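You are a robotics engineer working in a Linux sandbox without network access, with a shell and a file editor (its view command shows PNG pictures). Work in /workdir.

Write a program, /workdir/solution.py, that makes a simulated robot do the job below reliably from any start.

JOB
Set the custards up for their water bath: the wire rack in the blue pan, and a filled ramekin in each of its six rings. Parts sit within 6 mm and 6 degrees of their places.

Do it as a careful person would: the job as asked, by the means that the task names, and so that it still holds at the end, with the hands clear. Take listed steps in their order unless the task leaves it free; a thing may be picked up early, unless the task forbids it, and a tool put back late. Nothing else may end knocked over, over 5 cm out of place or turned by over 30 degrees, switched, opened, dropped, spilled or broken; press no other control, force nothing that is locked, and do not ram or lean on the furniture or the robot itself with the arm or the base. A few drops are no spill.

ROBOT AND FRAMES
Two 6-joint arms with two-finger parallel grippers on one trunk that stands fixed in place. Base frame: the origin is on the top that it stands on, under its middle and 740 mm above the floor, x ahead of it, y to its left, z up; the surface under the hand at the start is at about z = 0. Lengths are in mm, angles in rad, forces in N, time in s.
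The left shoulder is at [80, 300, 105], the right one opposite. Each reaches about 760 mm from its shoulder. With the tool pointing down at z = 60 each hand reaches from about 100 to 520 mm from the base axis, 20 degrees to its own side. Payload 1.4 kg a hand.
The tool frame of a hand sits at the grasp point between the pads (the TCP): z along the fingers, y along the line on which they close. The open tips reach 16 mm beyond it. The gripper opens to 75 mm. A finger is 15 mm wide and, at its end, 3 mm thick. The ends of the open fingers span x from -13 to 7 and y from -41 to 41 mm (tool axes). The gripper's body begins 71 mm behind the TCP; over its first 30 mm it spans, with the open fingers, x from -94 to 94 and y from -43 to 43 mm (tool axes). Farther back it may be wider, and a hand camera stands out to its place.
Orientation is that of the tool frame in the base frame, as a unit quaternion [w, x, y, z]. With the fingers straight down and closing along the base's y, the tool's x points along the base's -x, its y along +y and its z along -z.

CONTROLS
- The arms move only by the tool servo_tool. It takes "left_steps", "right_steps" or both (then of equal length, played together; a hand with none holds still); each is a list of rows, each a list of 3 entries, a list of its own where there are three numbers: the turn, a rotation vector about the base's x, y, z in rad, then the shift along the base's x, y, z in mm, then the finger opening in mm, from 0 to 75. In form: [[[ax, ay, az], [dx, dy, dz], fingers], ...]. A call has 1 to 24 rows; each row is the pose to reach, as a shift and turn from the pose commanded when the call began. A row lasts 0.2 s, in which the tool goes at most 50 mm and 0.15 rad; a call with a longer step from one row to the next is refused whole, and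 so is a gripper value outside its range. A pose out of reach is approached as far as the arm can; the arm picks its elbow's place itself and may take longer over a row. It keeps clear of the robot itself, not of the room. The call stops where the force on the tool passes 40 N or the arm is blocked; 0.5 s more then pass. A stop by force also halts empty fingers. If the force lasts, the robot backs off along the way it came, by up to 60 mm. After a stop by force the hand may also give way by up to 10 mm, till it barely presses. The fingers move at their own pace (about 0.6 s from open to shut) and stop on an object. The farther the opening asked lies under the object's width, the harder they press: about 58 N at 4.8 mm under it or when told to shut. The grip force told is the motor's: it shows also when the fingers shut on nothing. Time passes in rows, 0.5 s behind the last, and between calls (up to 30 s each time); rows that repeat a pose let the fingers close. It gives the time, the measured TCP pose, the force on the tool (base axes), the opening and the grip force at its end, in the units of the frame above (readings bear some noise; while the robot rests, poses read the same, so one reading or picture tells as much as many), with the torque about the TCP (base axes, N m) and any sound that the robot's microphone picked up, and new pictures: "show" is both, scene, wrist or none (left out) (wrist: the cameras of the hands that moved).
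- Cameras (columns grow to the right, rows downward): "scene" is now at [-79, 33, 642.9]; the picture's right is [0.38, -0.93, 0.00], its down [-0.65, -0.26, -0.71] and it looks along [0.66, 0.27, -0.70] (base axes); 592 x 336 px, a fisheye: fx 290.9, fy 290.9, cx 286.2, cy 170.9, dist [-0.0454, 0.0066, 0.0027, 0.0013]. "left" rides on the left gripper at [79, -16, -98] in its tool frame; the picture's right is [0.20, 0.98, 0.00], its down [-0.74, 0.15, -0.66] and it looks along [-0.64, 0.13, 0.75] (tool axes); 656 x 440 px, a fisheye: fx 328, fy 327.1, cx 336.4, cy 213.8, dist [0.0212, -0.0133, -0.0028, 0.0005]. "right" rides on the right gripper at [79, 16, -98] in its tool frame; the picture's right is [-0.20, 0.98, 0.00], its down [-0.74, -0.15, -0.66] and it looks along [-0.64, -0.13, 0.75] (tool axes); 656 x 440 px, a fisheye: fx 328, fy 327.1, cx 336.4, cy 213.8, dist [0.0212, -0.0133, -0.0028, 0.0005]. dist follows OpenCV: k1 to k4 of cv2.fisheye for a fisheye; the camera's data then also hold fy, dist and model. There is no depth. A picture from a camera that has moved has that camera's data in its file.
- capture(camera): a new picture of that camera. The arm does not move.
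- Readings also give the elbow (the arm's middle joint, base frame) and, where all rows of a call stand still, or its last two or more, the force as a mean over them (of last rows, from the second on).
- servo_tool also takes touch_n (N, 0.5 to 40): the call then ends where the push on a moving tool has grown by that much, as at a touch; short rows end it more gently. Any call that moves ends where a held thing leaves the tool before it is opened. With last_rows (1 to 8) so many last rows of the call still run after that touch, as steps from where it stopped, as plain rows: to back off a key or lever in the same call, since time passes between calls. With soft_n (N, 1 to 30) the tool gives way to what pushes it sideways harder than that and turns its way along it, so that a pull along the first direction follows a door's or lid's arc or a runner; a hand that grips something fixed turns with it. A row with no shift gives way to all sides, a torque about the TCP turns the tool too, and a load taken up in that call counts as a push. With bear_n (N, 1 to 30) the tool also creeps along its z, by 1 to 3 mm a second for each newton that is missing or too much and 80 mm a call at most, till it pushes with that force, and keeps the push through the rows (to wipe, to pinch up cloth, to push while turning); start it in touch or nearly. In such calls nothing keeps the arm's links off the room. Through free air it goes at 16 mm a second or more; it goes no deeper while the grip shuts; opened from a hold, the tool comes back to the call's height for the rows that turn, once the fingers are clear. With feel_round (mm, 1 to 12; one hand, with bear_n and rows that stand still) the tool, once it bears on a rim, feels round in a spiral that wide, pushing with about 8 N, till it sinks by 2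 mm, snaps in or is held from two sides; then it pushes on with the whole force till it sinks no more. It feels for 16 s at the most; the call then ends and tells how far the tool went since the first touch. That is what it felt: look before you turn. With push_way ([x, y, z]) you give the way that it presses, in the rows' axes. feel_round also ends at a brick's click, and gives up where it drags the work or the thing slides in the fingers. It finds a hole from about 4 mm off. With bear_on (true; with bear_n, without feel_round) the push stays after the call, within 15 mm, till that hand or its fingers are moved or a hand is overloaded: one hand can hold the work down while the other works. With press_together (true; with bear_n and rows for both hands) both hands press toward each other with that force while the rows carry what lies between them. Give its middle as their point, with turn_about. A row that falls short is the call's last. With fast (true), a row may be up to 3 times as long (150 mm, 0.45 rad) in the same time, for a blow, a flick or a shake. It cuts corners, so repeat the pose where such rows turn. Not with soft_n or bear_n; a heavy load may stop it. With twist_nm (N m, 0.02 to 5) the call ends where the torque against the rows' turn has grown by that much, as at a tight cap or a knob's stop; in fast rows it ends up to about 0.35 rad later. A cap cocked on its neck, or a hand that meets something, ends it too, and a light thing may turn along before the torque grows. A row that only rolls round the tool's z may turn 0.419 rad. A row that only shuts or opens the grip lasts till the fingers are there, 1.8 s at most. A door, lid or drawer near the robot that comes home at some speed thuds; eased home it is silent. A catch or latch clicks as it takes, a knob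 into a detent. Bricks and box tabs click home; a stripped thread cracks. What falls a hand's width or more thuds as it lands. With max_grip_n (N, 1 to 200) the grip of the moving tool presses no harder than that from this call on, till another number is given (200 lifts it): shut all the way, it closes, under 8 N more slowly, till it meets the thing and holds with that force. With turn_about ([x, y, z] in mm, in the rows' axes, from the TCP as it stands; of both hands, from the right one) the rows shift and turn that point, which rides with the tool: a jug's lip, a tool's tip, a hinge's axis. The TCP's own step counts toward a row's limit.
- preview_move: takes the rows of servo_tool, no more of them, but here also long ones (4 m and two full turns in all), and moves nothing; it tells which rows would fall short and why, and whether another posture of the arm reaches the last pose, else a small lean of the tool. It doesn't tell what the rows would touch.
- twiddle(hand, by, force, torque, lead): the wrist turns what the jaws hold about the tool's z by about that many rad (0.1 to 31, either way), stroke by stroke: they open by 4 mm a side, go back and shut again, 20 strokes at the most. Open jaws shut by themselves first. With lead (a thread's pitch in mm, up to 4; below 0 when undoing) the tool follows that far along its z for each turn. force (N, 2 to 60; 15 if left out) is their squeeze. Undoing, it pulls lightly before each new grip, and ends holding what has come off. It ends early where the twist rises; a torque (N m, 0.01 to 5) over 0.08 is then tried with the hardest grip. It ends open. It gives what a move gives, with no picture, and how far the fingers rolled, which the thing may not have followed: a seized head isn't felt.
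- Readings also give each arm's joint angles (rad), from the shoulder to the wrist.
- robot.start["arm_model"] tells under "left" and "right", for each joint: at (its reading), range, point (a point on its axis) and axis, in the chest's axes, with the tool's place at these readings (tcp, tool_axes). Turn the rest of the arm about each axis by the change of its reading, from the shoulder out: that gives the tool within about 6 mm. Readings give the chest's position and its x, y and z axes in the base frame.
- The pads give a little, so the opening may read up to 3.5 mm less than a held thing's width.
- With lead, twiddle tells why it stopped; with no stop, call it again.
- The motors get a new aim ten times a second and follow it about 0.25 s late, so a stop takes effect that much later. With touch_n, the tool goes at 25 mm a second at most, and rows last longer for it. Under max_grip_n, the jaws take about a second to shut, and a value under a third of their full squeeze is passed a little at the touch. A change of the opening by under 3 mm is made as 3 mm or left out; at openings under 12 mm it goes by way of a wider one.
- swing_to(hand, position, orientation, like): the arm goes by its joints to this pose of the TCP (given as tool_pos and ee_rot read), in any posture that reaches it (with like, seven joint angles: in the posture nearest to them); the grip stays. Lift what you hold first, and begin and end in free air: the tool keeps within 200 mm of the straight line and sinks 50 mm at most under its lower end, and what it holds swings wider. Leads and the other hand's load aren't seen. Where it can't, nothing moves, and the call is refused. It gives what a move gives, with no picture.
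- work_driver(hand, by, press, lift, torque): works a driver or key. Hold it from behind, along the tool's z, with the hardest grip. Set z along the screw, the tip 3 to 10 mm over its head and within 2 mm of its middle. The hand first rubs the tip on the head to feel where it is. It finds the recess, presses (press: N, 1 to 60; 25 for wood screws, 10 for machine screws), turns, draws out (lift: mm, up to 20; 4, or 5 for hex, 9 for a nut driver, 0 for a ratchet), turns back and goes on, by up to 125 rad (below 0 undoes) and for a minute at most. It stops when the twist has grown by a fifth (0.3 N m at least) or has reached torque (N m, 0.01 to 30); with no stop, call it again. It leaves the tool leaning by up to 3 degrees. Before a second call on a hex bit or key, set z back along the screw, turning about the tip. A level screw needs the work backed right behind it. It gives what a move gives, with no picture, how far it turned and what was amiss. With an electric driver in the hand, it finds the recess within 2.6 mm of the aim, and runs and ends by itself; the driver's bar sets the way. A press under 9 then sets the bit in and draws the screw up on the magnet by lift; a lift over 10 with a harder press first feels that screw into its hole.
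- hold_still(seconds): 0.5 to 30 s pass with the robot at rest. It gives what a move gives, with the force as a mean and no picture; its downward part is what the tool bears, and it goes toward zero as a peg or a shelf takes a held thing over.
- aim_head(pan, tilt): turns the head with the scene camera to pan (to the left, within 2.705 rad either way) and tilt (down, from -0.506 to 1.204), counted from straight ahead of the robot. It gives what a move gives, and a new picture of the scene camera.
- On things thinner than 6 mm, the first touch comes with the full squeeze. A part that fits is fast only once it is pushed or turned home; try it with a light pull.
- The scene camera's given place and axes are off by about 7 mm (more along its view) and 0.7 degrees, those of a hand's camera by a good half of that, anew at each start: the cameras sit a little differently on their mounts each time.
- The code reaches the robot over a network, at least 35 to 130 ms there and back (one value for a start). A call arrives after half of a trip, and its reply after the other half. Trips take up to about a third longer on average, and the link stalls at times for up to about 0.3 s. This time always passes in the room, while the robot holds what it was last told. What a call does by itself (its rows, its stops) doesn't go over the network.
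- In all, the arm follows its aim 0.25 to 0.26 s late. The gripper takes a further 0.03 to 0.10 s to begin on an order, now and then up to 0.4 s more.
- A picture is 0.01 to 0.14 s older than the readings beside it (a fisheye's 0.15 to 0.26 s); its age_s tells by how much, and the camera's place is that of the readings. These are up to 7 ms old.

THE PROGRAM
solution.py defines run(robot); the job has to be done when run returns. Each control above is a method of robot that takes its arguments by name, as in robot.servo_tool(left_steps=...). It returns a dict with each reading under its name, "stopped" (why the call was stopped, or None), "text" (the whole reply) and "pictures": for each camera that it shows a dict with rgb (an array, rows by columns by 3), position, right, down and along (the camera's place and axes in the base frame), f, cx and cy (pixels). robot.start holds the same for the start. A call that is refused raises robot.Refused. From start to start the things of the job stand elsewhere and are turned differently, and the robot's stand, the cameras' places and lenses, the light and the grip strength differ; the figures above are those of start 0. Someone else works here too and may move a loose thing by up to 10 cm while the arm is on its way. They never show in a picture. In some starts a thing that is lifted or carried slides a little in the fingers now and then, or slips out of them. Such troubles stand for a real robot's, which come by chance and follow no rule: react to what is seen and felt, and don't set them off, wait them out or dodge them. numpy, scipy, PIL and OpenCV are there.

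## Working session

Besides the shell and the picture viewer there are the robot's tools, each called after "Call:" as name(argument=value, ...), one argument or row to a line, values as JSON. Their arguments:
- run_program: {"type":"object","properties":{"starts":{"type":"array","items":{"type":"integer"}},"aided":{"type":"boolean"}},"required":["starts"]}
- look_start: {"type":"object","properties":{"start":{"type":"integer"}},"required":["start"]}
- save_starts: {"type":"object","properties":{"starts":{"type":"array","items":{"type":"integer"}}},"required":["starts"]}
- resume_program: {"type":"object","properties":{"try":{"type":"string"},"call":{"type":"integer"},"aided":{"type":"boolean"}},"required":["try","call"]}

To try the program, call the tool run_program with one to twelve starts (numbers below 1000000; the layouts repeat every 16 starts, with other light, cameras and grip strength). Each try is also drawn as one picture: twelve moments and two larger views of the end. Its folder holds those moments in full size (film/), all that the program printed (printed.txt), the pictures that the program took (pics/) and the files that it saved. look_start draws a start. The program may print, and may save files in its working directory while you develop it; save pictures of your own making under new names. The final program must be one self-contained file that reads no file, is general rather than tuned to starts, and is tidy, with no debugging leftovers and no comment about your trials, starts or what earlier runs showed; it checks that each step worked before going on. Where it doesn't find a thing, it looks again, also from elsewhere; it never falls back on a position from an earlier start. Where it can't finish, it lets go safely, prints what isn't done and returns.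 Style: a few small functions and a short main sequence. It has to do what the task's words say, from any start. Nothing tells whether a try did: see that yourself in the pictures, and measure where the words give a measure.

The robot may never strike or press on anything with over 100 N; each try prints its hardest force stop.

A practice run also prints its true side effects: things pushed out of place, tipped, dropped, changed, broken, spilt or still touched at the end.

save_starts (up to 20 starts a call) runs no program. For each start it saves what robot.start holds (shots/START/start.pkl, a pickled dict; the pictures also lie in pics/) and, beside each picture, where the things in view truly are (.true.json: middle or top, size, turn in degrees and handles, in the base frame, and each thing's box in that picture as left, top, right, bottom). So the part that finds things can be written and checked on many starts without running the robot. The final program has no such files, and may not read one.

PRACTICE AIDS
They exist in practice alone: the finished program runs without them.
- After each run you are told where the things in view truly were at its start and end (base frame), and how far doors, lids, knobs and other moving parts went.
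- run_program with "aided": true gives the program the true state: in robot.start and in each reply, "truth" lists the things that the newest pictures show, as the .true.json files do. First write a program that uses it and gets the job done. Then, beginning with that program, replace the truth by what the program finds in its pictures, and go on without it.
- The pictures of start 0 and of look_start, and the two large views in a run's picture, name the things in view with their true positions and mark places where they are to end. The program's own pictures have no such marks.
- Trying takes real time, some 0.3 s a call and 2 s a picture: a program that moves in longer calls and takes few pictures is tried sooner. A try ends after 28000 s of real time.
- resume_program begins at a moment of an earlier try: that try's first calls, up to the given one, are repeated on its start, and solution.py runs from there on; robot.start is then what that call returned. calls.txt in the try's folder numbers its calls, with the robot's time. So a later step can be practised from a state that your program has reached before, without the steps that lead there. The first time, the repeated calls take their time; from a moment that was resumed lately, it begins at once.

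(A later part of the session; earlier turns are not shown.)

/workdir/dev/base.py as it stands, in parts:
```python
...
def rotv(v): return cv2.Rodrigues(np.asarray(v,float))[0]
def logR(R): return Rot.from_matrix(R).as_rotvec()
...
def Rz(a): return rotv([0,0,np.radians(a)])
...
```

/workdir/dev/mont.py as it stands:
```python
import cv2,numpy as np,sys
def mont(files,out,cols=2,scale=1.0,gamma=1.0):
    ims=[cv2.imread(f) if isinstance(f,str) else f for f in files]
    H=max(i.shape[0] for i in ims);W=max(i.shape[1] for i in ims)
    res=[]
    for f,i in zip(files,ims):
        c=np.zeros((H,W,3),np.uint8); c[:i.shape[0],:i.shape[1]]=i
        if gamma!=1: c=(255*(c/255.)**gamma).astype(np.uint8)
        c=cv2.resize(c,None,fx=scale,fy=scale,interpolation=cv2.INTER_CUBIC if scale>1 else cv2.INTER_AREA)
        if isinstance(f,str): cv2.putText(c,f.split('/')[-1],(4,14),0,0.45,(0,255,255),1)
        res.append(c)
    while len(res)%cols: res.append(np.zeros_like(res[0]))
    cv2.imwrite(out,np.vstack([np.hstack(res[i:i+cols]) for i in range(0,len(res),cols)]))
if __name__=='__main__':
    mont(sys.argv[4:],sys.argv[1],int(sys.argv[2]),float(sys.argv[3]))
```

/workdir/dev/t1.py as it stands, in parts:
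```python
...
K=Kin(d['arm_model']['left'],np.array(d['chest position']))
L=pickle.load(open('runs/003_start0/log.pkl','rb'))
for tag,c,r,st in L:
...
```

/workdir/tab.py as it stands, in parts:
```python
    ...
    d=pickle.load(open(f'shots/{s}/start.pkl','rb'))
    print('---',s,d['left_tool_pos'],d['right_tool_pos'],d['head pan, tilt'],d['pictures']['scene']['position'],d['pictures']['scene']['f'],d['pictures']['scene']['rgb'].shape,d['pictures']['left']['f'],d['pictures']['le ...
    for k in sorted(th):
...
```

Call:
run_program(
  starts=[0],
  aided=true,
)

```text
start 0: the program ran to its end; ended at 79 s after 71 calls; force stops 0; side effects: none; picture: runs/004_start0/film.png
truly, at the start (base frame, mm): enamel pan middle [395.0, 216.0, 25.0], turned -91.0 degrees; wire rack middle [358.0, 568.0, 47.0], turned -3.0 degrees; filled ramekin middle [194.0, -211.0, 31.0], turned -54.0 degrees; filled ramekin middle [355.0, -171.0, 34.0], turned -76.0 degrees; filled ramekin middle [472.0, -189.0, 34.0], turned -53.0 degrees; filled ramekin middle [174.0, 28.0, 24.0], turned -96.0 degrees; filled ramekin middle [373.0, -53.0, 34.0], turned -7.0 degrees; filled ramekin middle [491.0, -72.0, 34.0], turned 16.0 degrees; ramekin board middle [364.0, -112.0, 5.0], turned -99.0 degrees; bath leaflet middle [623.0, 230.0, 133.0], turned -90.0 degrees
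truly, at the end (base frame, mm): enamel pan middle [395.0, 216.0, 25.0], turned -91.0 degrees; wire rack middle [358.0, 568.0, 47.0], turned -3.0 degrees; filled ramekin middle [194.0, -211.0, 31.0], turned -54.0 degrees; filled ramekin middle [355.0, -171.0, 34.0], turned -76.0 degrees; filled ramekin middle [472.0, -189.0, 34.0], turned -53.0 degrees; filled ramekin middle [174.0, 28.0, 24.0], turned -96.0 degrees; filled ramekin middle [373.0, -53.0, 34.0], turned -7.0 degrees; filled ramekin middle [491.0, -72.0, 34.0], turned 16.0 degrees; ramekin board middle [364.0, -112.0, 5.0], turned -99.0 degrees; bath leaflet middle [623.0, 230.0, 133.0], turned -90.0 degrees
[ 2.6 -1.2  1.2] [ 0.5 -0.2 -0.8] F [-0.8, -1.4, -1.5] w 75.0 0.1 t 26.9
left cmd [330. 540. 130.] err [ 2.1  1.1 -3.4] [-0.3  0.1  0.6] F [3.1, 2.6, 1.7] w 75.0 0.0 t 28.2
left cmd [330. 540. 130.] err [-3.   0.6  0.1] [-0.   0.4  0.5] F [-1.3, -0.3, -1.2] w 75.0 0.1 t 31.7
left cmd [260. 540. 140.] err [1.7 0.4 0.7] [ 0.3 -0.2 -0.5] F [-1.6, -3.3, -3.1] w 75.0 0.1 t 33.0
left cmd [300. 460. 130.] err [-2.   0.5  1.7] [ 0.3  0.3 -0.3] F [0.6, 2.0, 0.6] w 75.0 0.0 t 36.6
left cmd [300. 300. 180.] err [-0.7 -1.  -1.2] [-0.5 -0.2  1. ] F [-0.9, -0.8, -0.9] w 75.0 0.0 t 40.1
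left cmd [299.3 299.  178.8] err [-0.3  0.1  0. ] [ 0.2  0.2 -0.6] F [-2.1, 0.8, -1.7] w 49.9 0.1 t 41.9
left cmd [299.  299.1 178.8] err [0.2 0.  0.5] [0. 0. 0.] F [-0.4, -0.5, -0.1] w 25.1 0.0 t 43.6
left cmd [299.2 299.1 179.3] err [0. 0. 0.] [0. 0. 0.] F [-0.8, -0.2, -0.2] w 12.1 0.1 t 45.3
left cmd [299.2 299.1 179.3] err [0. 0. 0.] [0. 0. 0.] F [-0.5, 0.0, 0.7] w 0.0 45.0 t 47.0
left cmd [299.2 299.1 179.3] err [0.1 0.1 0. ] [ 0.  -0.  -0.1] F [-1.9, 0.3, -0.3] w 75.0 0.2 t 49.1
right cmd [ 400. -130.  150.] err [0.2 0.8 0.6] [0.1 0.2 0.4] F [8.6, 3.5, 4.3] w 75.0 0.0 t 51.1
right cmd [ 350. -130.  120.] err [ 0.  -1.3 -1. ] [-0.2  0.1 -0.3] F [-7.8, -4.3, -4.3] w 75.0 0.1 t 52.4
right cmd [ 300. -150.  110.] err [0.5 0.1 0.5] [-0.   0.   0.1] F [5.2, 2.4, 1.7] w 75.0 0.0 t 53.7
right cmd [ 300. -150.  110.] err [-0.2 -0.  -0.6] [ 0.   0.2 -0.5] F [0.7, -0.4, -1.0] w 75.0 0.1 t 56.6
right cmd [200. -50. 110.] err [-2.5  1.  -0.8] [ 0.3 -0.1  0.4] F [0.8, -0.3, -0.3] w 75.0 0.1 t 58.4
right cmd [200. -50. 130.] err [0.5 0.1 1. ] [-0.3  0.2 -0. ] F [-0.5, -0.5, -0.5] w 75.0 0.1 t 60.1
right cmd [200.5 -49.9 131. ] err [ 0.  -0.1  0. ] [-0.1 -0.2  0.1] F [1.9, 1.1, 1.2] w 49.9 0.3 t 61.8
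right cmd [200.5 -50.  131. ] err [ 0.3 -0.5 -0.4] [-0.1  0.1 -0.1] F [-0.5, 0.6, -1.3] w 25.1 0.0 t 63.6
right cmd [200.8 -50.5 130.6] err [-0.2  0.2  0.5] [ 0.1 -0.2  0.1] F [0.2, 1.2, 1.2] w 12.1 0.0 t 65.3
right cmd [200.6 -50.3 131.1] err [ 0.3 -0.2  0. ] [ 0.   0.  -0.1] F [-0.1, 0.1, -0.2] w 0.0 44.9 t 67.0
right cmd [200.9 -50.5 131.1] err [0. 0. 0.] [0. 0. 0.] F [0.7, -0.3, 0.2] w 75.0 0.0 t 68.9
left cmd [260. 130. 130.] err [-0.5  1.5  2.5] [-0.1 -0.1  0. ] F [-1.1, 0.5, -0.1] w 75.0 0.1 t 71.0
left cmd [260. 130. 130.] err [ 2.5 -1.5 -2.8] [0.4 0.2 0.5] F [2.6, -1.7, 1.2] w 75.0 0.0 t 74.0
left cmd [260. 130. 130.] err [-2.4 -1.1 -0.4] [ 0.2 -0.3 -1.2] F [-1.8, 1.0, -1.4] w 75.0 0.1 t 77.7
```

```bash
cd /workdir && cat > dev/show.py <<'E'
import sys,pickle; sys.path.insert(0,'dev')
from mont import *
L=pickle.load(open(sys.argv[1]+'/log.pkl','rb'))
idx=[int(a) for a in sys.argv[4:]]
ims=[]
for i in idx:
    tag,c,r,st=L[i]; im=r['pictures'][c]['rgb'][:,:,::-1].copy(); cv2.putText(im,f'{i} {tag}',(4,14),0,0.5,(0,255,255),1); ims.append(im)
mont(ims,'pics/a.png',int(sys.argv[2]),float(sys.argv[3]))
E
python3 dev/show.py runs/004_start0 2 1 0 1 2 3 4 5; cp pics/a.png pics/b.png;  python3 dev/show.py runs/004_start0 2 1 7 8 9 10 11 13;  cp pics/a.png pics/c.png; python3 dev/show.py runs/004_start0 2 1 16 18 21 24 29 30 31 32
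```

```text
(no output)
```

View /workdir/pics/b.png

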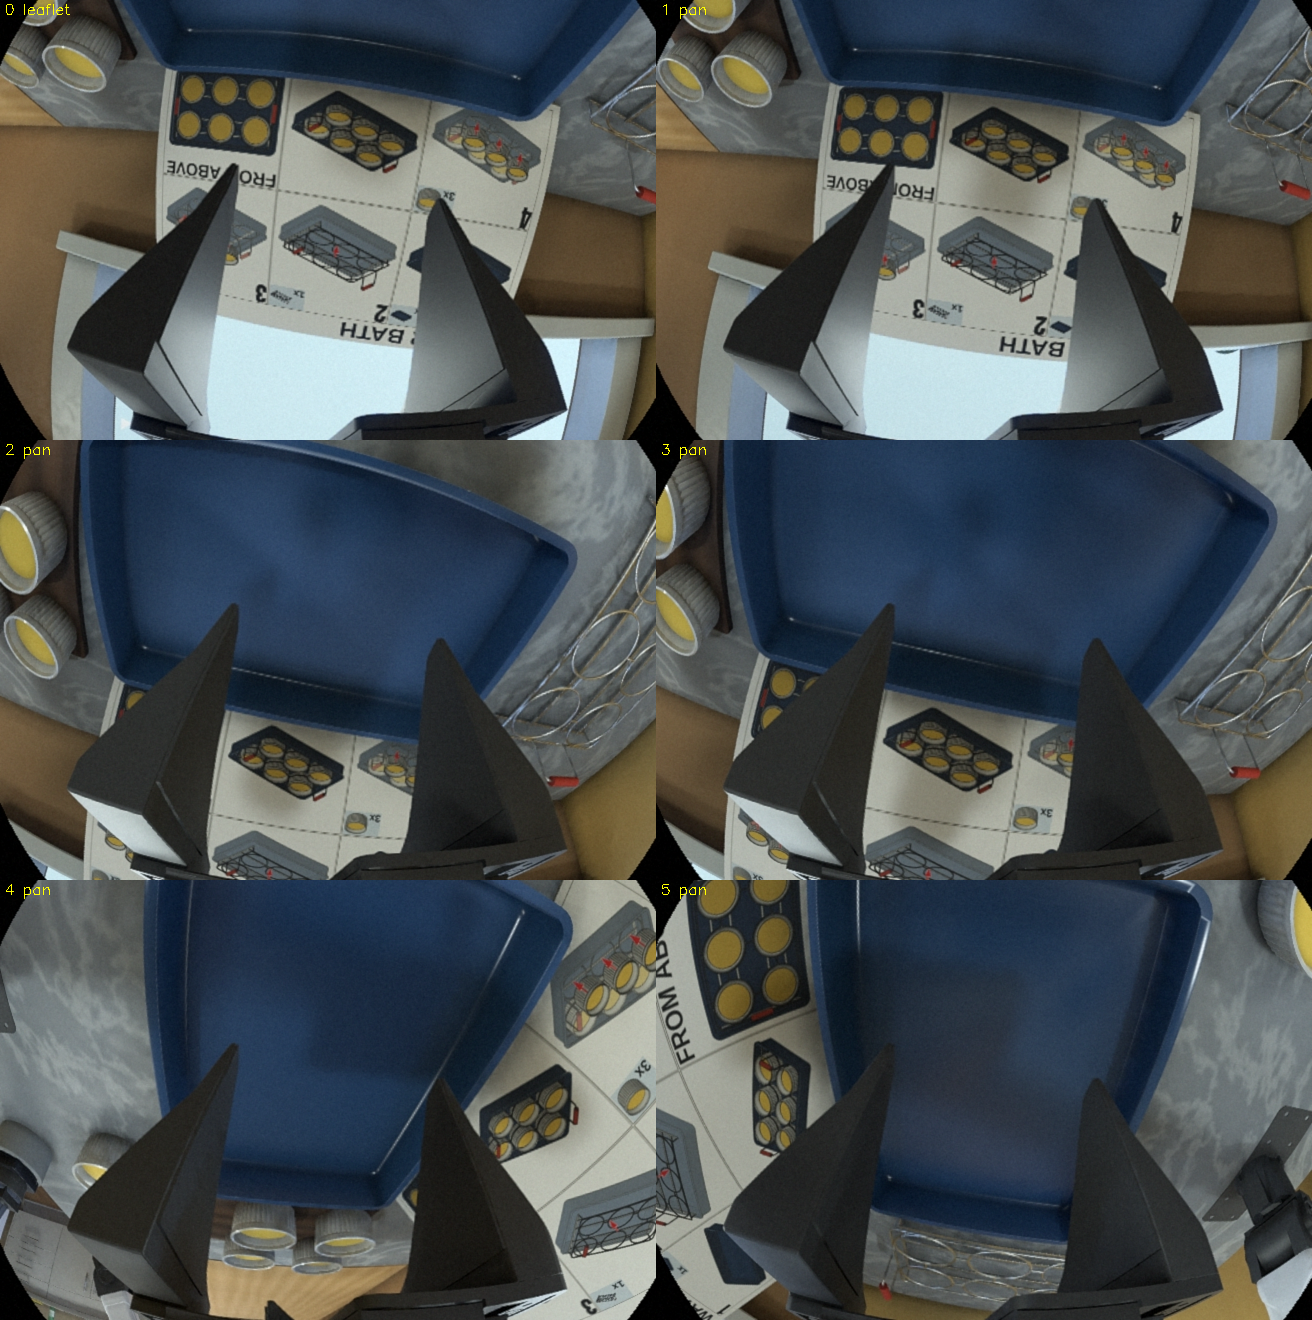

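View /workdir/pics/c.png

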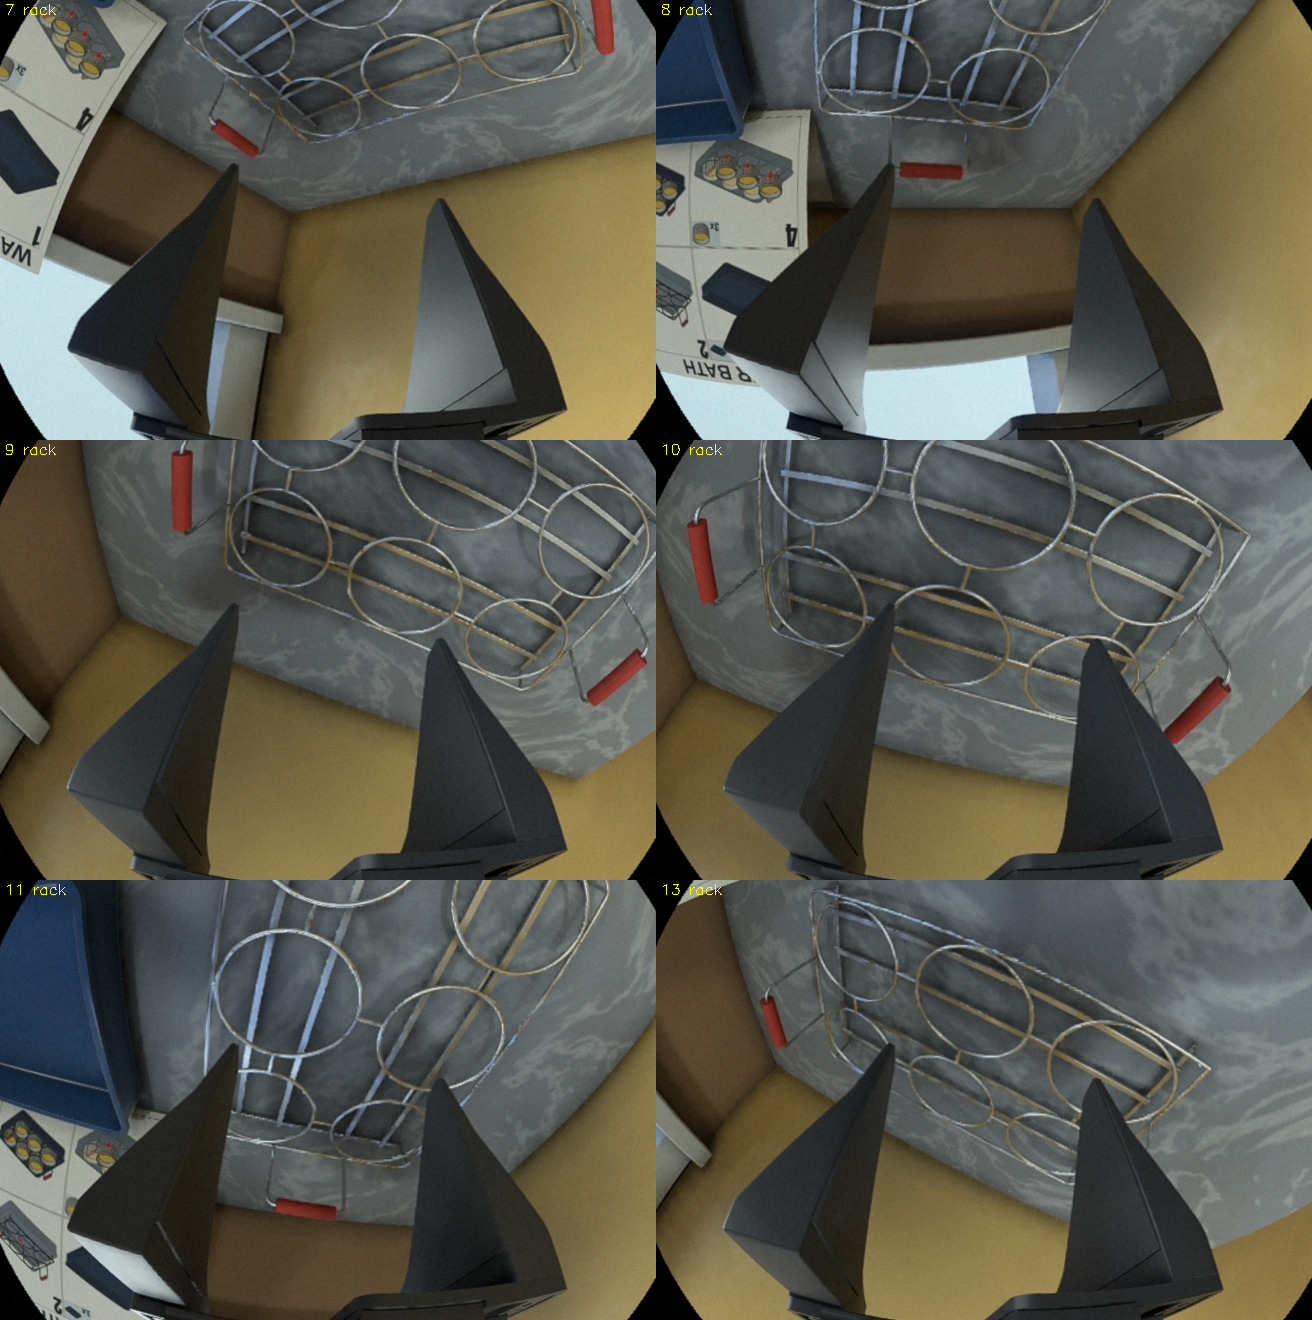

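View /workdir/pics/a.png

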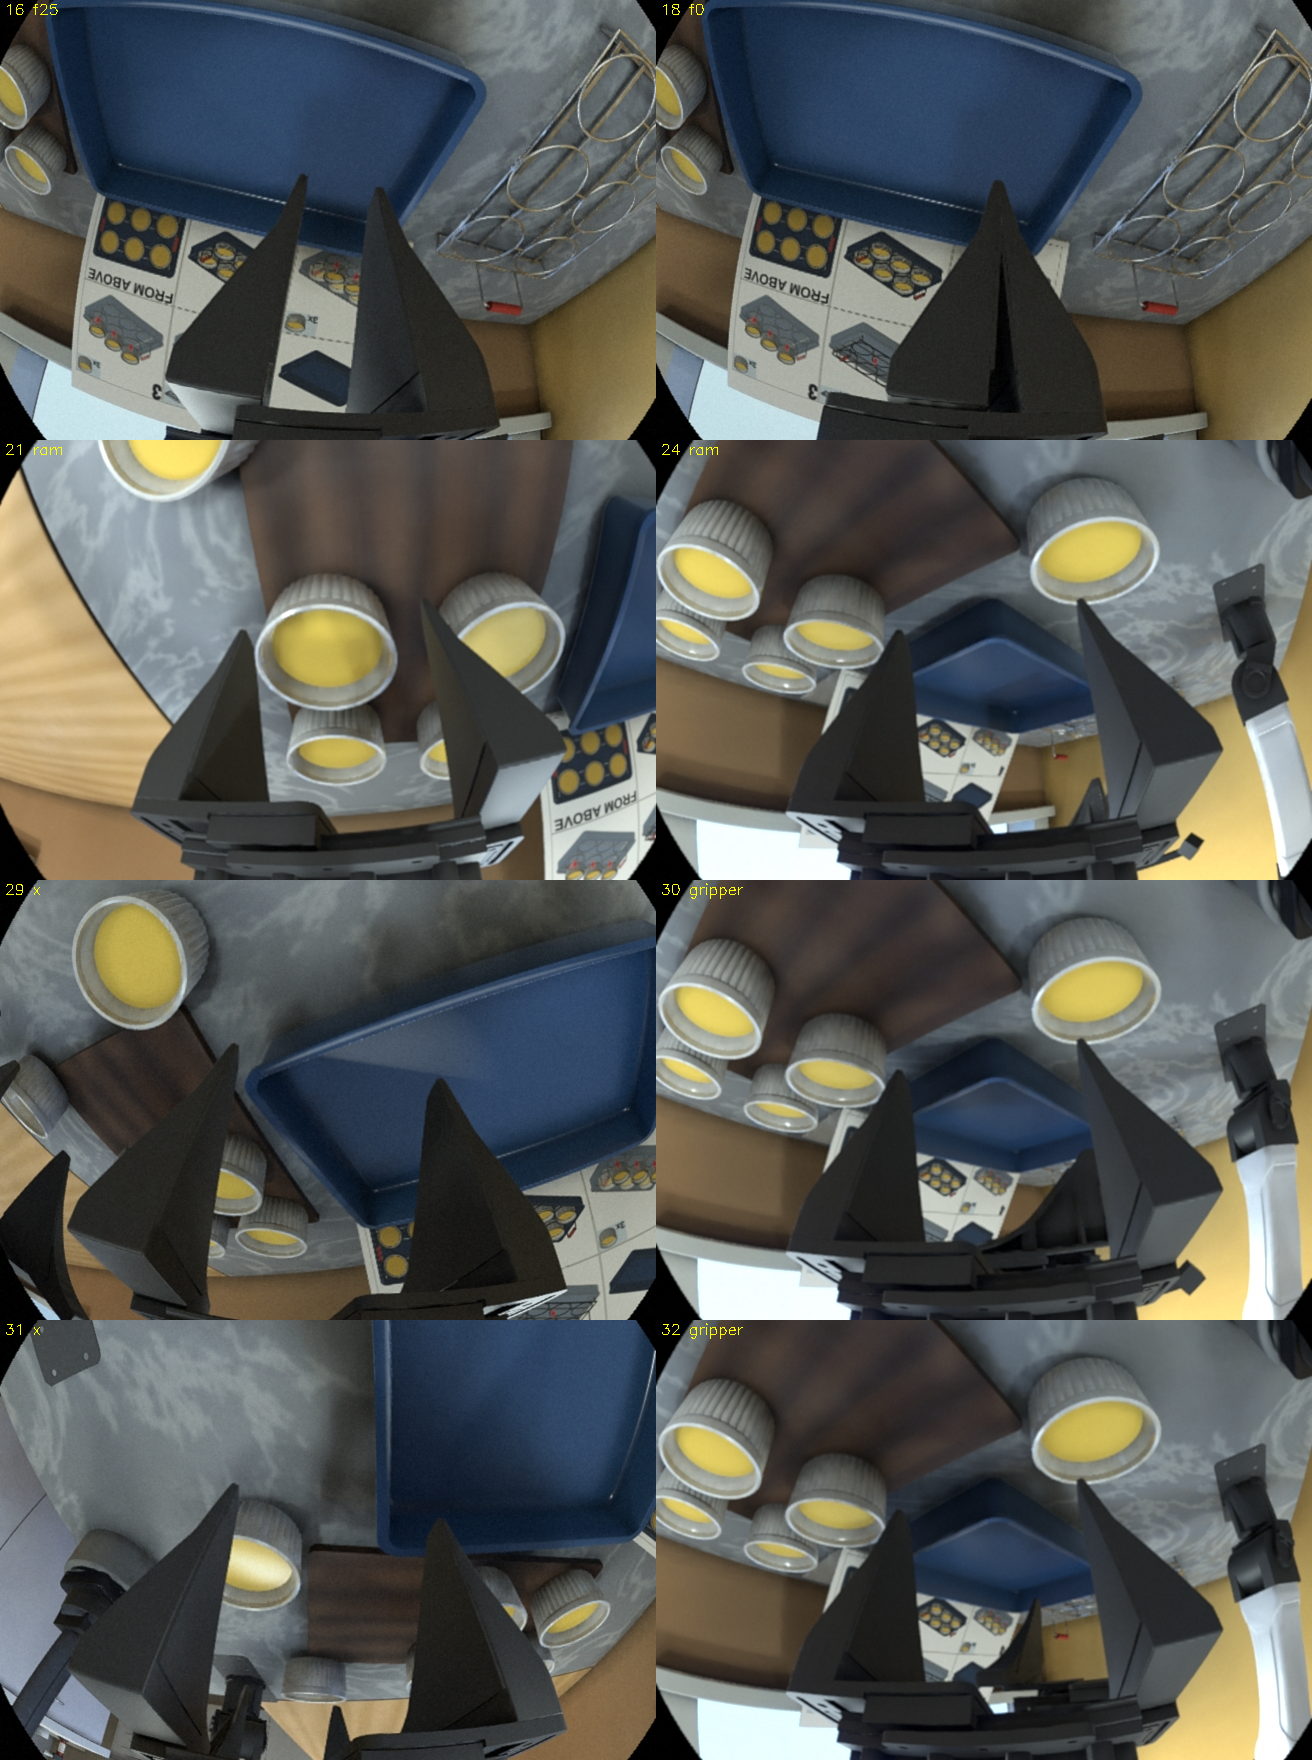

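```bash
cd /workdir && cat > dev/cam.py <<'E'
import numpy as np, cv2, pickle
from base import *
def project(pic,X):
    """camera-frame points to pixels"""
    X=np.asarray(X,float); r=np.hypot(X[...,0],X[...,1])+1e-9; th=np.arctan2(r,X[...,2]); k=pic['dist']; t2=th*th
    d=th*(1+t2*(k[0]+t2*(k[1]+t2*(k[2]+t2*k[3]))))/r
    return np.stack([pic['cx']+pic['f']*d*X[...,0],pic['cy']+pic['fy']*d*X[...,1]],-1)
def rays(pic,uv):
    uv=np.asarray(uv,float); x=(uv[...,0]-pic['cx'])/pic['f']; y=(uv[...,1]-pic['cy'])/pic['fy']; d=np.hypot(x,y)+1e-9; k=pic['dist']; th=d.copy()
    for i in range(6):
        t2=th*th; th=d/(1+t2*(k[0]+t2*(k[1]+t2*(k[2]+t2*k[3]))))
    s=np.sin(th)/d
    return np.stack([x*s,y*s,np.cos(th)],-1)
def camR(pic): return np.array([pic['right'],pic['down'],pic['along']]).T
def w2p(pic,X): return project(pic,(np.asarray(X)-pic['position'])@camR(pic))
def ortho(pic,o,u,v,W,H):
    a,b=np.meshgrid(np.arange(W),np.arange(H))
    uv=w2p(pic,np.array(o)+a[...,None]*np.array(u)+b[...,None]*np.array(v)).astype(np.float32)
    return cv2.remap(pic['rgb'][:,:,::-1],uv[...,0],uv[...,1],cv2.INTER_CUBIC)
E
cat > dev/t2.py <<'E'
import sys; sys.path.insert(0,'dev')
from cam import *; from mont import *
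L=pickle.load(open('runs/004_start0/log.pkl','rb'))
ims=[]
for i in (0,18):
    p=L[i][2]['pictures']['left']
    ims.append(ortho(p,[640,460,290],[0,-.6,0],[-.2,0,-.56],760,520))
for i in (10,13):
    p=L[i][2]['pictures']['left']
    ims.append(ortho(p,[168,698,30],[.5,0,0],[0,-.5,0],760,520))
mont(ims,'pics/a.png',2,1,0.8)
p=pickle.load(open('runs/003_start0/log.pkl','rb'))[4][2]['pictures']['left']
cv2.imwrite('pics/b.png',cv2.resize((255*(p['rgb'][:360,:,::-1]/255)**.7).astype(np.uint8),None,fx=2.4,fy=2.4,interpolation=cv2.INTER_CUBIC))
E
python3 dev/t2.py
```

```text
(no output)
```

View /workdir/pics/a.png

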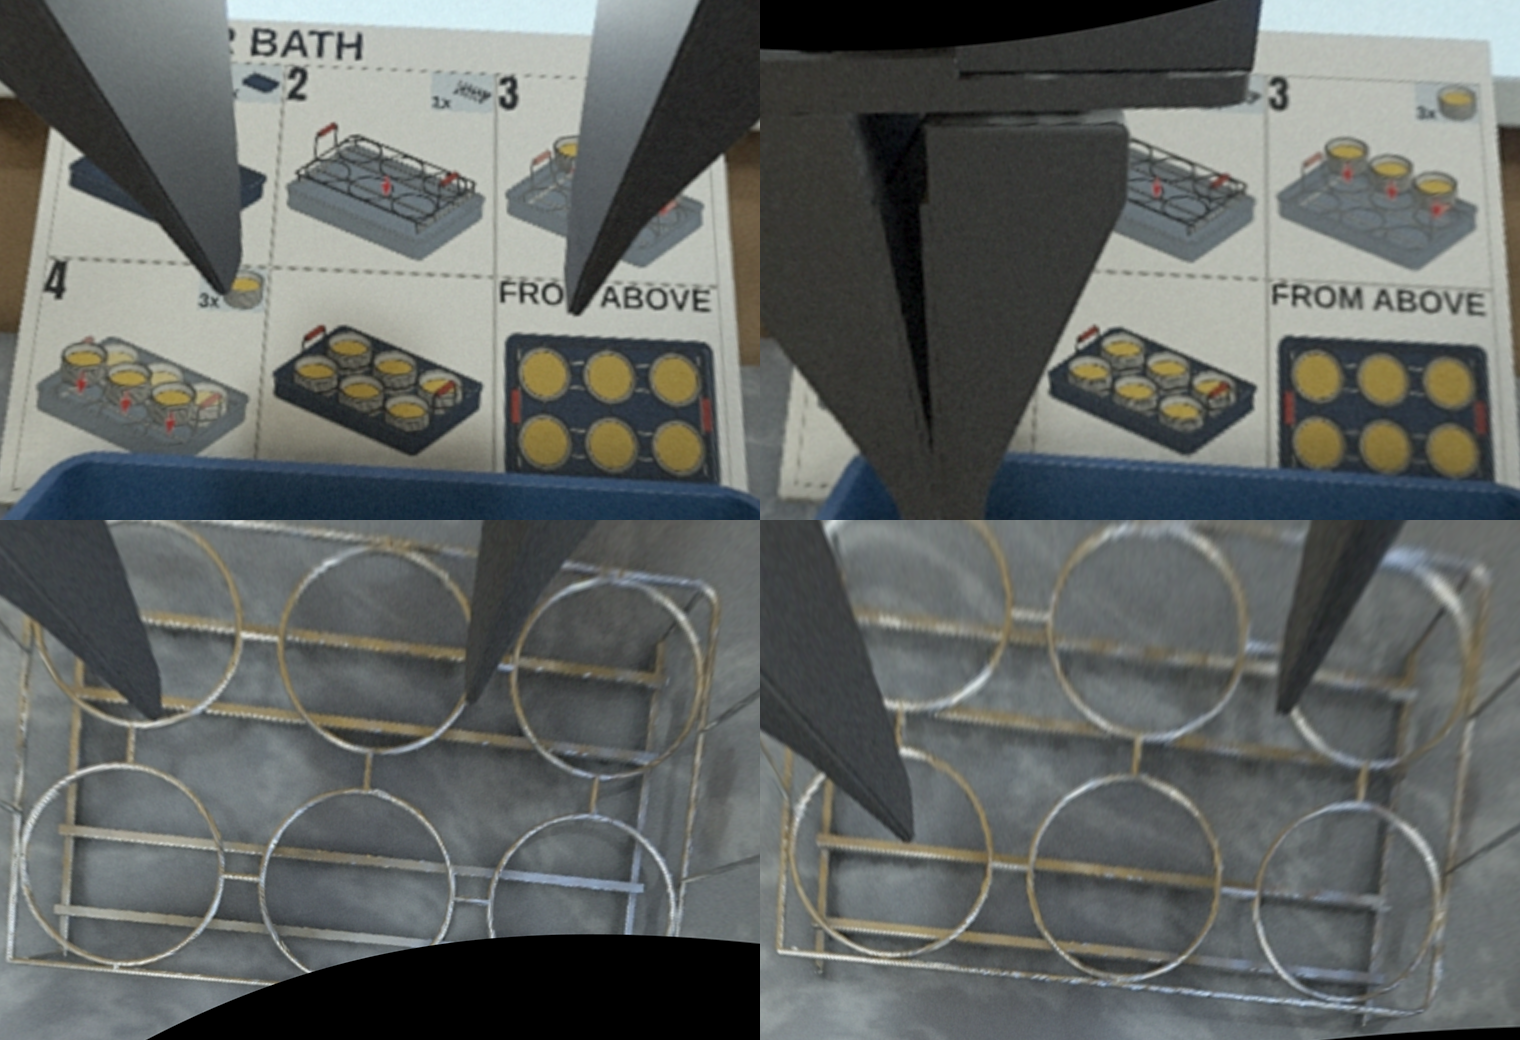

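View /workdir/pics/b.png

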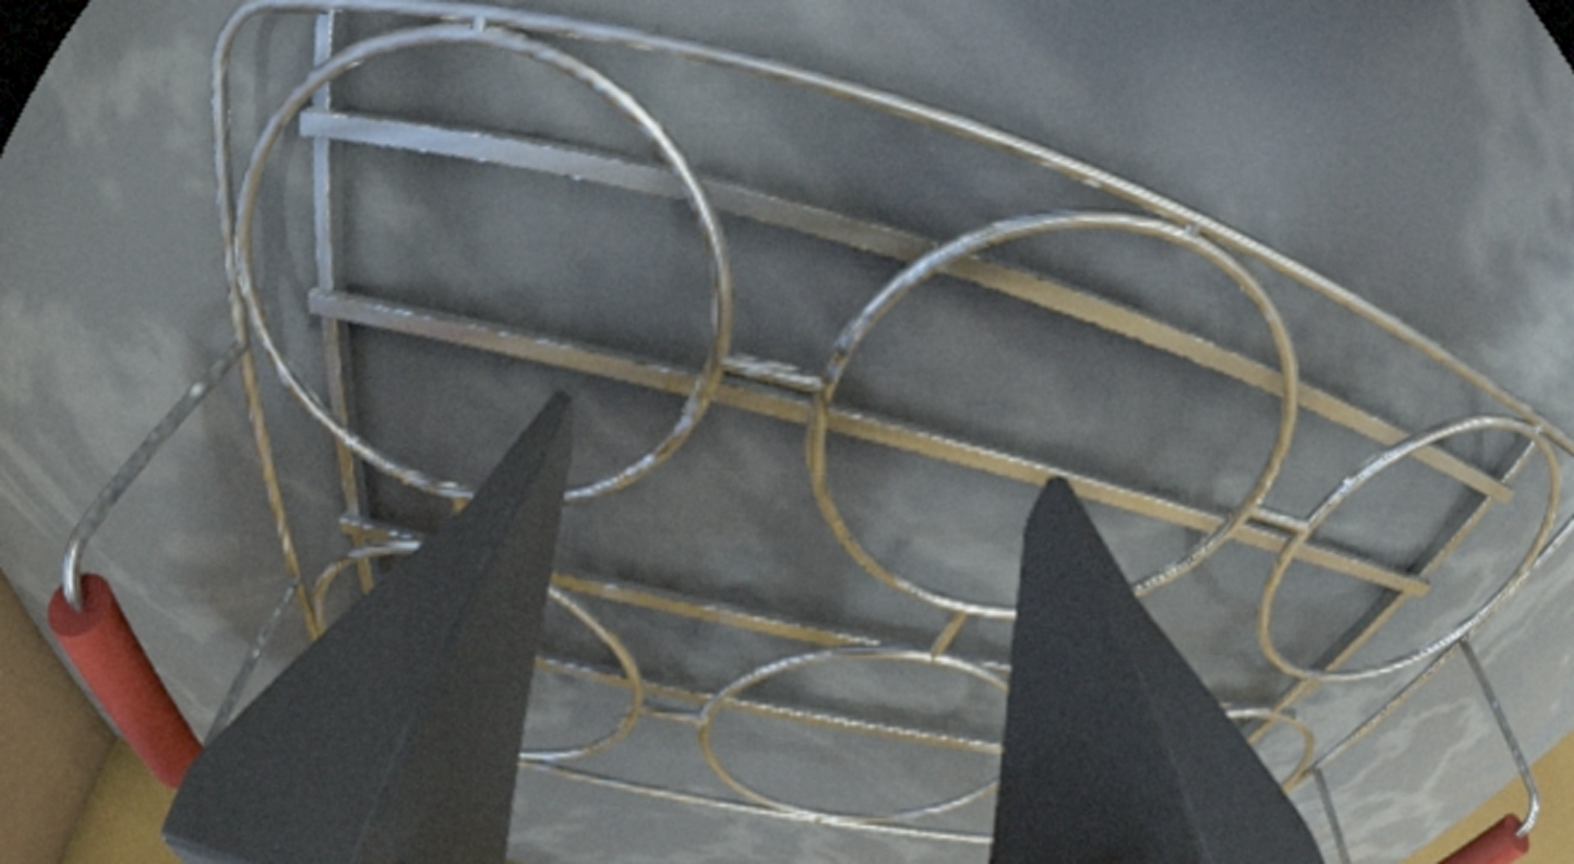

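```bash
cd /workdir && cat > dev/t3.py <<'E'
import sys; sys.path.insert(0,'dev')
from cam import *; from mont import *
from scipy.optimize import least_squares
p=pickle.load(open('runs/003_start0/log.pkl','rb'))[4][2]['pictures']['left']
# rack frame: X long (base +x), Y base +y ; image left = +X, image top = -Y
def pts(g):
    a,b,r,zr,zb,hy,by,bx,zh=g
    return np.array([[a-r,-b,zr],[r,-b,zr],[-r,-b,zr],[-a+r,-b,zr],[0,-b+r,zr],[0,b-r,zr],[a-r,b,zr],[r,b,zr],
      [a,-102,zr],[0,-102,zr],[-a,-102,zr],[156,-hy,zr],[156,hy,zr],[-156,-hy,zr],[-156,hy,zr],
      [bx,-b-by,zb],[-bx,-b-by,zb],[bx,-b+by,zb],[-bx,-b+by,zb],[156,-hy+2,88],[-156,-hy+2,88]])
uv=(np.array([[722,365],[822,387],[1252,515],[1305,525],[962,615],[935,655],[640,712],[702,717],[479,22],[1192,230],[1538,432],[245,343],[296,583],[1466,643],[1318,768],[303,125],[1510,492],[311,303],[1428,590],[74,606],[1524,830]])+.5)/2.4-.5
Rc=camR(p); 
def res(x):
    R=rotv(x[:3])@Rz(-3); W=pts(x[6:])@R.T+np.array([358,568,0])+x[3:6]
    return (w2p(p,W)-uv).ravel()
s=least_squares(res,np.r_[np.zeros(6),108,54,45,38,10,35,18,150,88],loss='soft_l1')
print(np.degrees(s.x[:3]),s.x[3:].round(1)); print(s.fun.reshape(-1,2).round(1))
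E
python3 dev/t3.py
```

```text
[ 2.24148926  1.39650168 -1.73908303] [ -3.8  -2.2  20.9 109.1  54.7  46.3  25.6   4.7  34.   20.2 152.8  88. ]
[[ 0.5 -0.2]
 [-1.   0.6]
 [ 0.1 -1.2]
 [-0.1  1.7]
 [ 0.8 -0.7]
 [-0.3  0.9]
 [ 0.6 -0.7]
 [ 0.2  2.3]
 [-0.7  0.6]
 [ 1.7 -0. ]
 [ 0.6 -1.7]
 [ 1.1  5.5]
 [ 1.9 -1.3]
 [-3.7  0.4]
 [-1.  -0.9]
 [-0.4 -0.4]
 [-0.7  1.7]
 [ 0.   0.2]
 [-1.3 -0.4]
 [-4.  -1.9]
 [ 3.7  0. ]]
```

```bash
cd /workdir && cat > dev/rackfit.py <<'E'
import sys; sys.path.insert(0,'dev')
from cam import *; from mont import *
from scipy.optimize import least_squares
from scipy.ndimage import map_coordinates, uniform_filter1d, gaussian_filter
names='a b r zr zb hy by bx zh fx fy hx gl'.split()
G0=np.array([109,54.5,46,26,5,34,20,152,88,156,102,156,28.])
def seg(p,q,n,kind):
    p=np.array(p,float);q=np.array(q,float); t=(np.arange(n)+.5)/n
    return p+t[:,None]*(q-p),np.tile((q-p)/np.linalg.norm(q-p),(n,1)),np.full(n,kind)
def model(g):
    a,b,r,zr,zb,hy,by,bx,zh,fx,fy,hx,gl=g; S=[]
    th=np.arange(48)*2*np.pi/48
    for x in(-a,0,a):
        for y in(-b,b):
            S.append((np.c_[x+r*np.cos(th),y+r*np.sin(th),0*th+zr],np.c_[-np.sin(th),np.cos(th),0*th],np.full(48,2.8)))
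        S.append(seg([x,-b+r+2,zr],[x,b-r-2,zr],3,2.8))
    for s in(-1,1):
        S.append(seg([-fx+10,s*fy,zr],[fx-10,s*fy,zr],40,2.8))
        S.append(seg([s*fx,-fy+10,zr],[s*fx,fy-10,zr],26,2.8))
        for u in(-1,1):
            S.append(seg([-140,s*b+u*by,zb],[140,s*b+u*by,zb],30,5.5))
            S.append(seg([s*fx,u*hy,zr+5],[s*hx,u*hy,zh-8],8,2.8))
        S.append(seg([s*hx,-20,zh],[s*hx,20,zh],10,13))
    return [np.concatenate(k) for k in zip(*S)]
def profiles(img,uv,n,R,along=(-1.5,0,1.5)):
    s=np.arange(-R,R+.01,.5); t=np.c_[-n[:,1],n[:,0]]; out=0
    for a in along:
        P=(uv+a*t)[:,None]+s[None,:,None]*n[:,None]
        out=out+cv2.remap(img,P[...,0].astype(np.float32),P[...,1].astype(np.float32),cv2.INTER_LINEAR)
    return s,out/len(along)
def ridge(pic,R,t,M,reach):
    X,T,W=M; Xc=X@R.T+t; uv=project(pic,Xc); d=project(pic,Xc+T@R.T)-uv; d/=np.linalg.norm(d,axis=1)[:,None]+1e-9; n=np.c_[d[:,1],-d[:,0]]
    w=W*pic['f']/np.linalg.norm(Xc,axis=1)
    img=np.log(pic['rgb'].astype(np.float32)+12)
    s,P=profiles(img,uv,n,reach+22)
    m=int(reach*2); c=len(s)//2; idx=np.arange(c-m,c+m+1); N=len(X); ar=np.arange(N)[:,None]
    h=np.clip(w/2+1.3,2,20); k=np.round(2*h).astype(int)[:,None]
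    l=P[ar,idx-k]; r=P[ar,idx+k]; dl=0;dr=0
    for f in(-.6,-.3,0,.3,.6):
        q=P[ar,idx+np.round(f*w).astype(int)[:,None]]
        dl=dl+np.linalg.norm(q-l,axis=2); dr=dr+np.linalg.norm(q-r,axis=2)
    resp=np.minimum(dl,dr)/5-0.3*np.linalg.norm(l-r,axis=2)
    H,Wd=img.shape[:2]
    ok=(uv[:,0]>4)&(uv[:,0]<Wd-5)&(uv[:,1]>4)&(uv[:,1]<H-5)
    return uv,n,s[idx],resp,ok
def match(pic,R,t,M,reach,sig):
    uv,n,s,resp,ok=ridge(pic,R,t,M,reach)
    j=np.argmax(resp*np.exp(-.5*(s/sig)**2),1); v=resp[np.arange(len(j)),j]
    return uv+s[j][:,None]*n,n,np.clip((v-0.05)/0.2,0,1)*ok
def fit(pic,R,t,M,sigs=(12,10,8,6,4,3,2,2)):
    for sig in sigs:
        tg,n,w=match(pic,R,t,M,int(2*sig),sig)
        f=lambda x:np.sqrt(w)*((project(pic,M[0]@(R@rotv(x[:3]/100)).T+t+x[3:])-tg)*n).sum(1)
        x=least_squares(f,np.zeros(6),loss='cauchy',f_scale=sig/3,max_nfev=8).x
        R=R@rotv(x[:3]/100); t=t+x[3:]
    return R,t,(w*(np.abs(f(x))<1)).sum()
def draw(pic,R,t,X,sc=2,im=None,col=(0,255,0)):
    if im is None: im=cv2.resize(pic['rgb'][:,:,::-1],None,fx=sc,fy=sc,interpolation=cv2.INTER_CUBIC)
    for u in (project(pic,X@R.T+t)+.5)*sc-.5: cv2.circle(im,(int(round(u[0])),int(round(u[1]))),1,col,-1)
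    return im
if __name__=='__main__':
    L3=pickle.load(open('runs/003_start0/log.pkl','rb')); L=pickle.load(open('runs/004_start0/log.pkl','rb'))
    E=[L3[i] for i in(2,3,4,5)]+[L[i] for i in(7,8,9,10,11,12,13)]
    M=model(G0); out=[]; rng=np.random.default_rng(0)
    for e in E:
        p=e[2]['pictures']['left']; Rc=camR(p); best=None
        for k in range(25):
            R0=Rc.T@Rz(-3+rng.normal()*3); t0=Rc.T@(np.array([358,568,8])+rng.normal(size=3)*8-p['position'])
            R0=R0@rotv(rng.normal(size=3)*.04)
            r=fit(p,R0,t0,M)
            if best is None or r[2]>best[2]: best=r
        R,t,sc=best; out.append((p,R,t,e[3]))
        print(round(sc),np.degrees(logR(Rc@R@Rz(3))).round(1),(Rc@t+p['position']-[358,568,0]).round(1))
    pickle.dump(out,open('dev/rackposes.pkl','wb'))
    mont([draw(p,R,t,M[0],1) for p,R,t,_ in out],'pics/a.png',3,1)
E
time python3 dev/rackfit.py
```

```text
238 [ 2.3  0.9 -2.6] [-9.9  9.9 19.6]
183 [ 2.3  1.4 -2.7] [-6.8  5.5 20.2]
289 [ 2.5  1.3 -2. ] [-3.6 -1.8 19.5]
333 [ 2.6  1.3 -2.5] [-5.1  0.9 18.7]
261 [ 1.9  1.4 -1.3] [-16.4   2.5  14.3]
171 [ 2.7  2.1 -1.2] [-17.7   4.6  18.1]
322 [ 3.1  1.5 -1.7] [-10.6  -0.1  15.9]
323 [ 2.9  2.  -2.1] [-7.6 -1.6 16.1]
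284 [ 1.7  1.8 -2.6] [-11.1   3.5  19.4]
332 [ 1.5  2.  -2.3] [-14.3   2.6  18.3]
336 [ 2.7  1.8 -1.8] [-7.9 -3.1 16.5]
real	0m56.332s
user	0m50.560s
sys	0m7.054s
```

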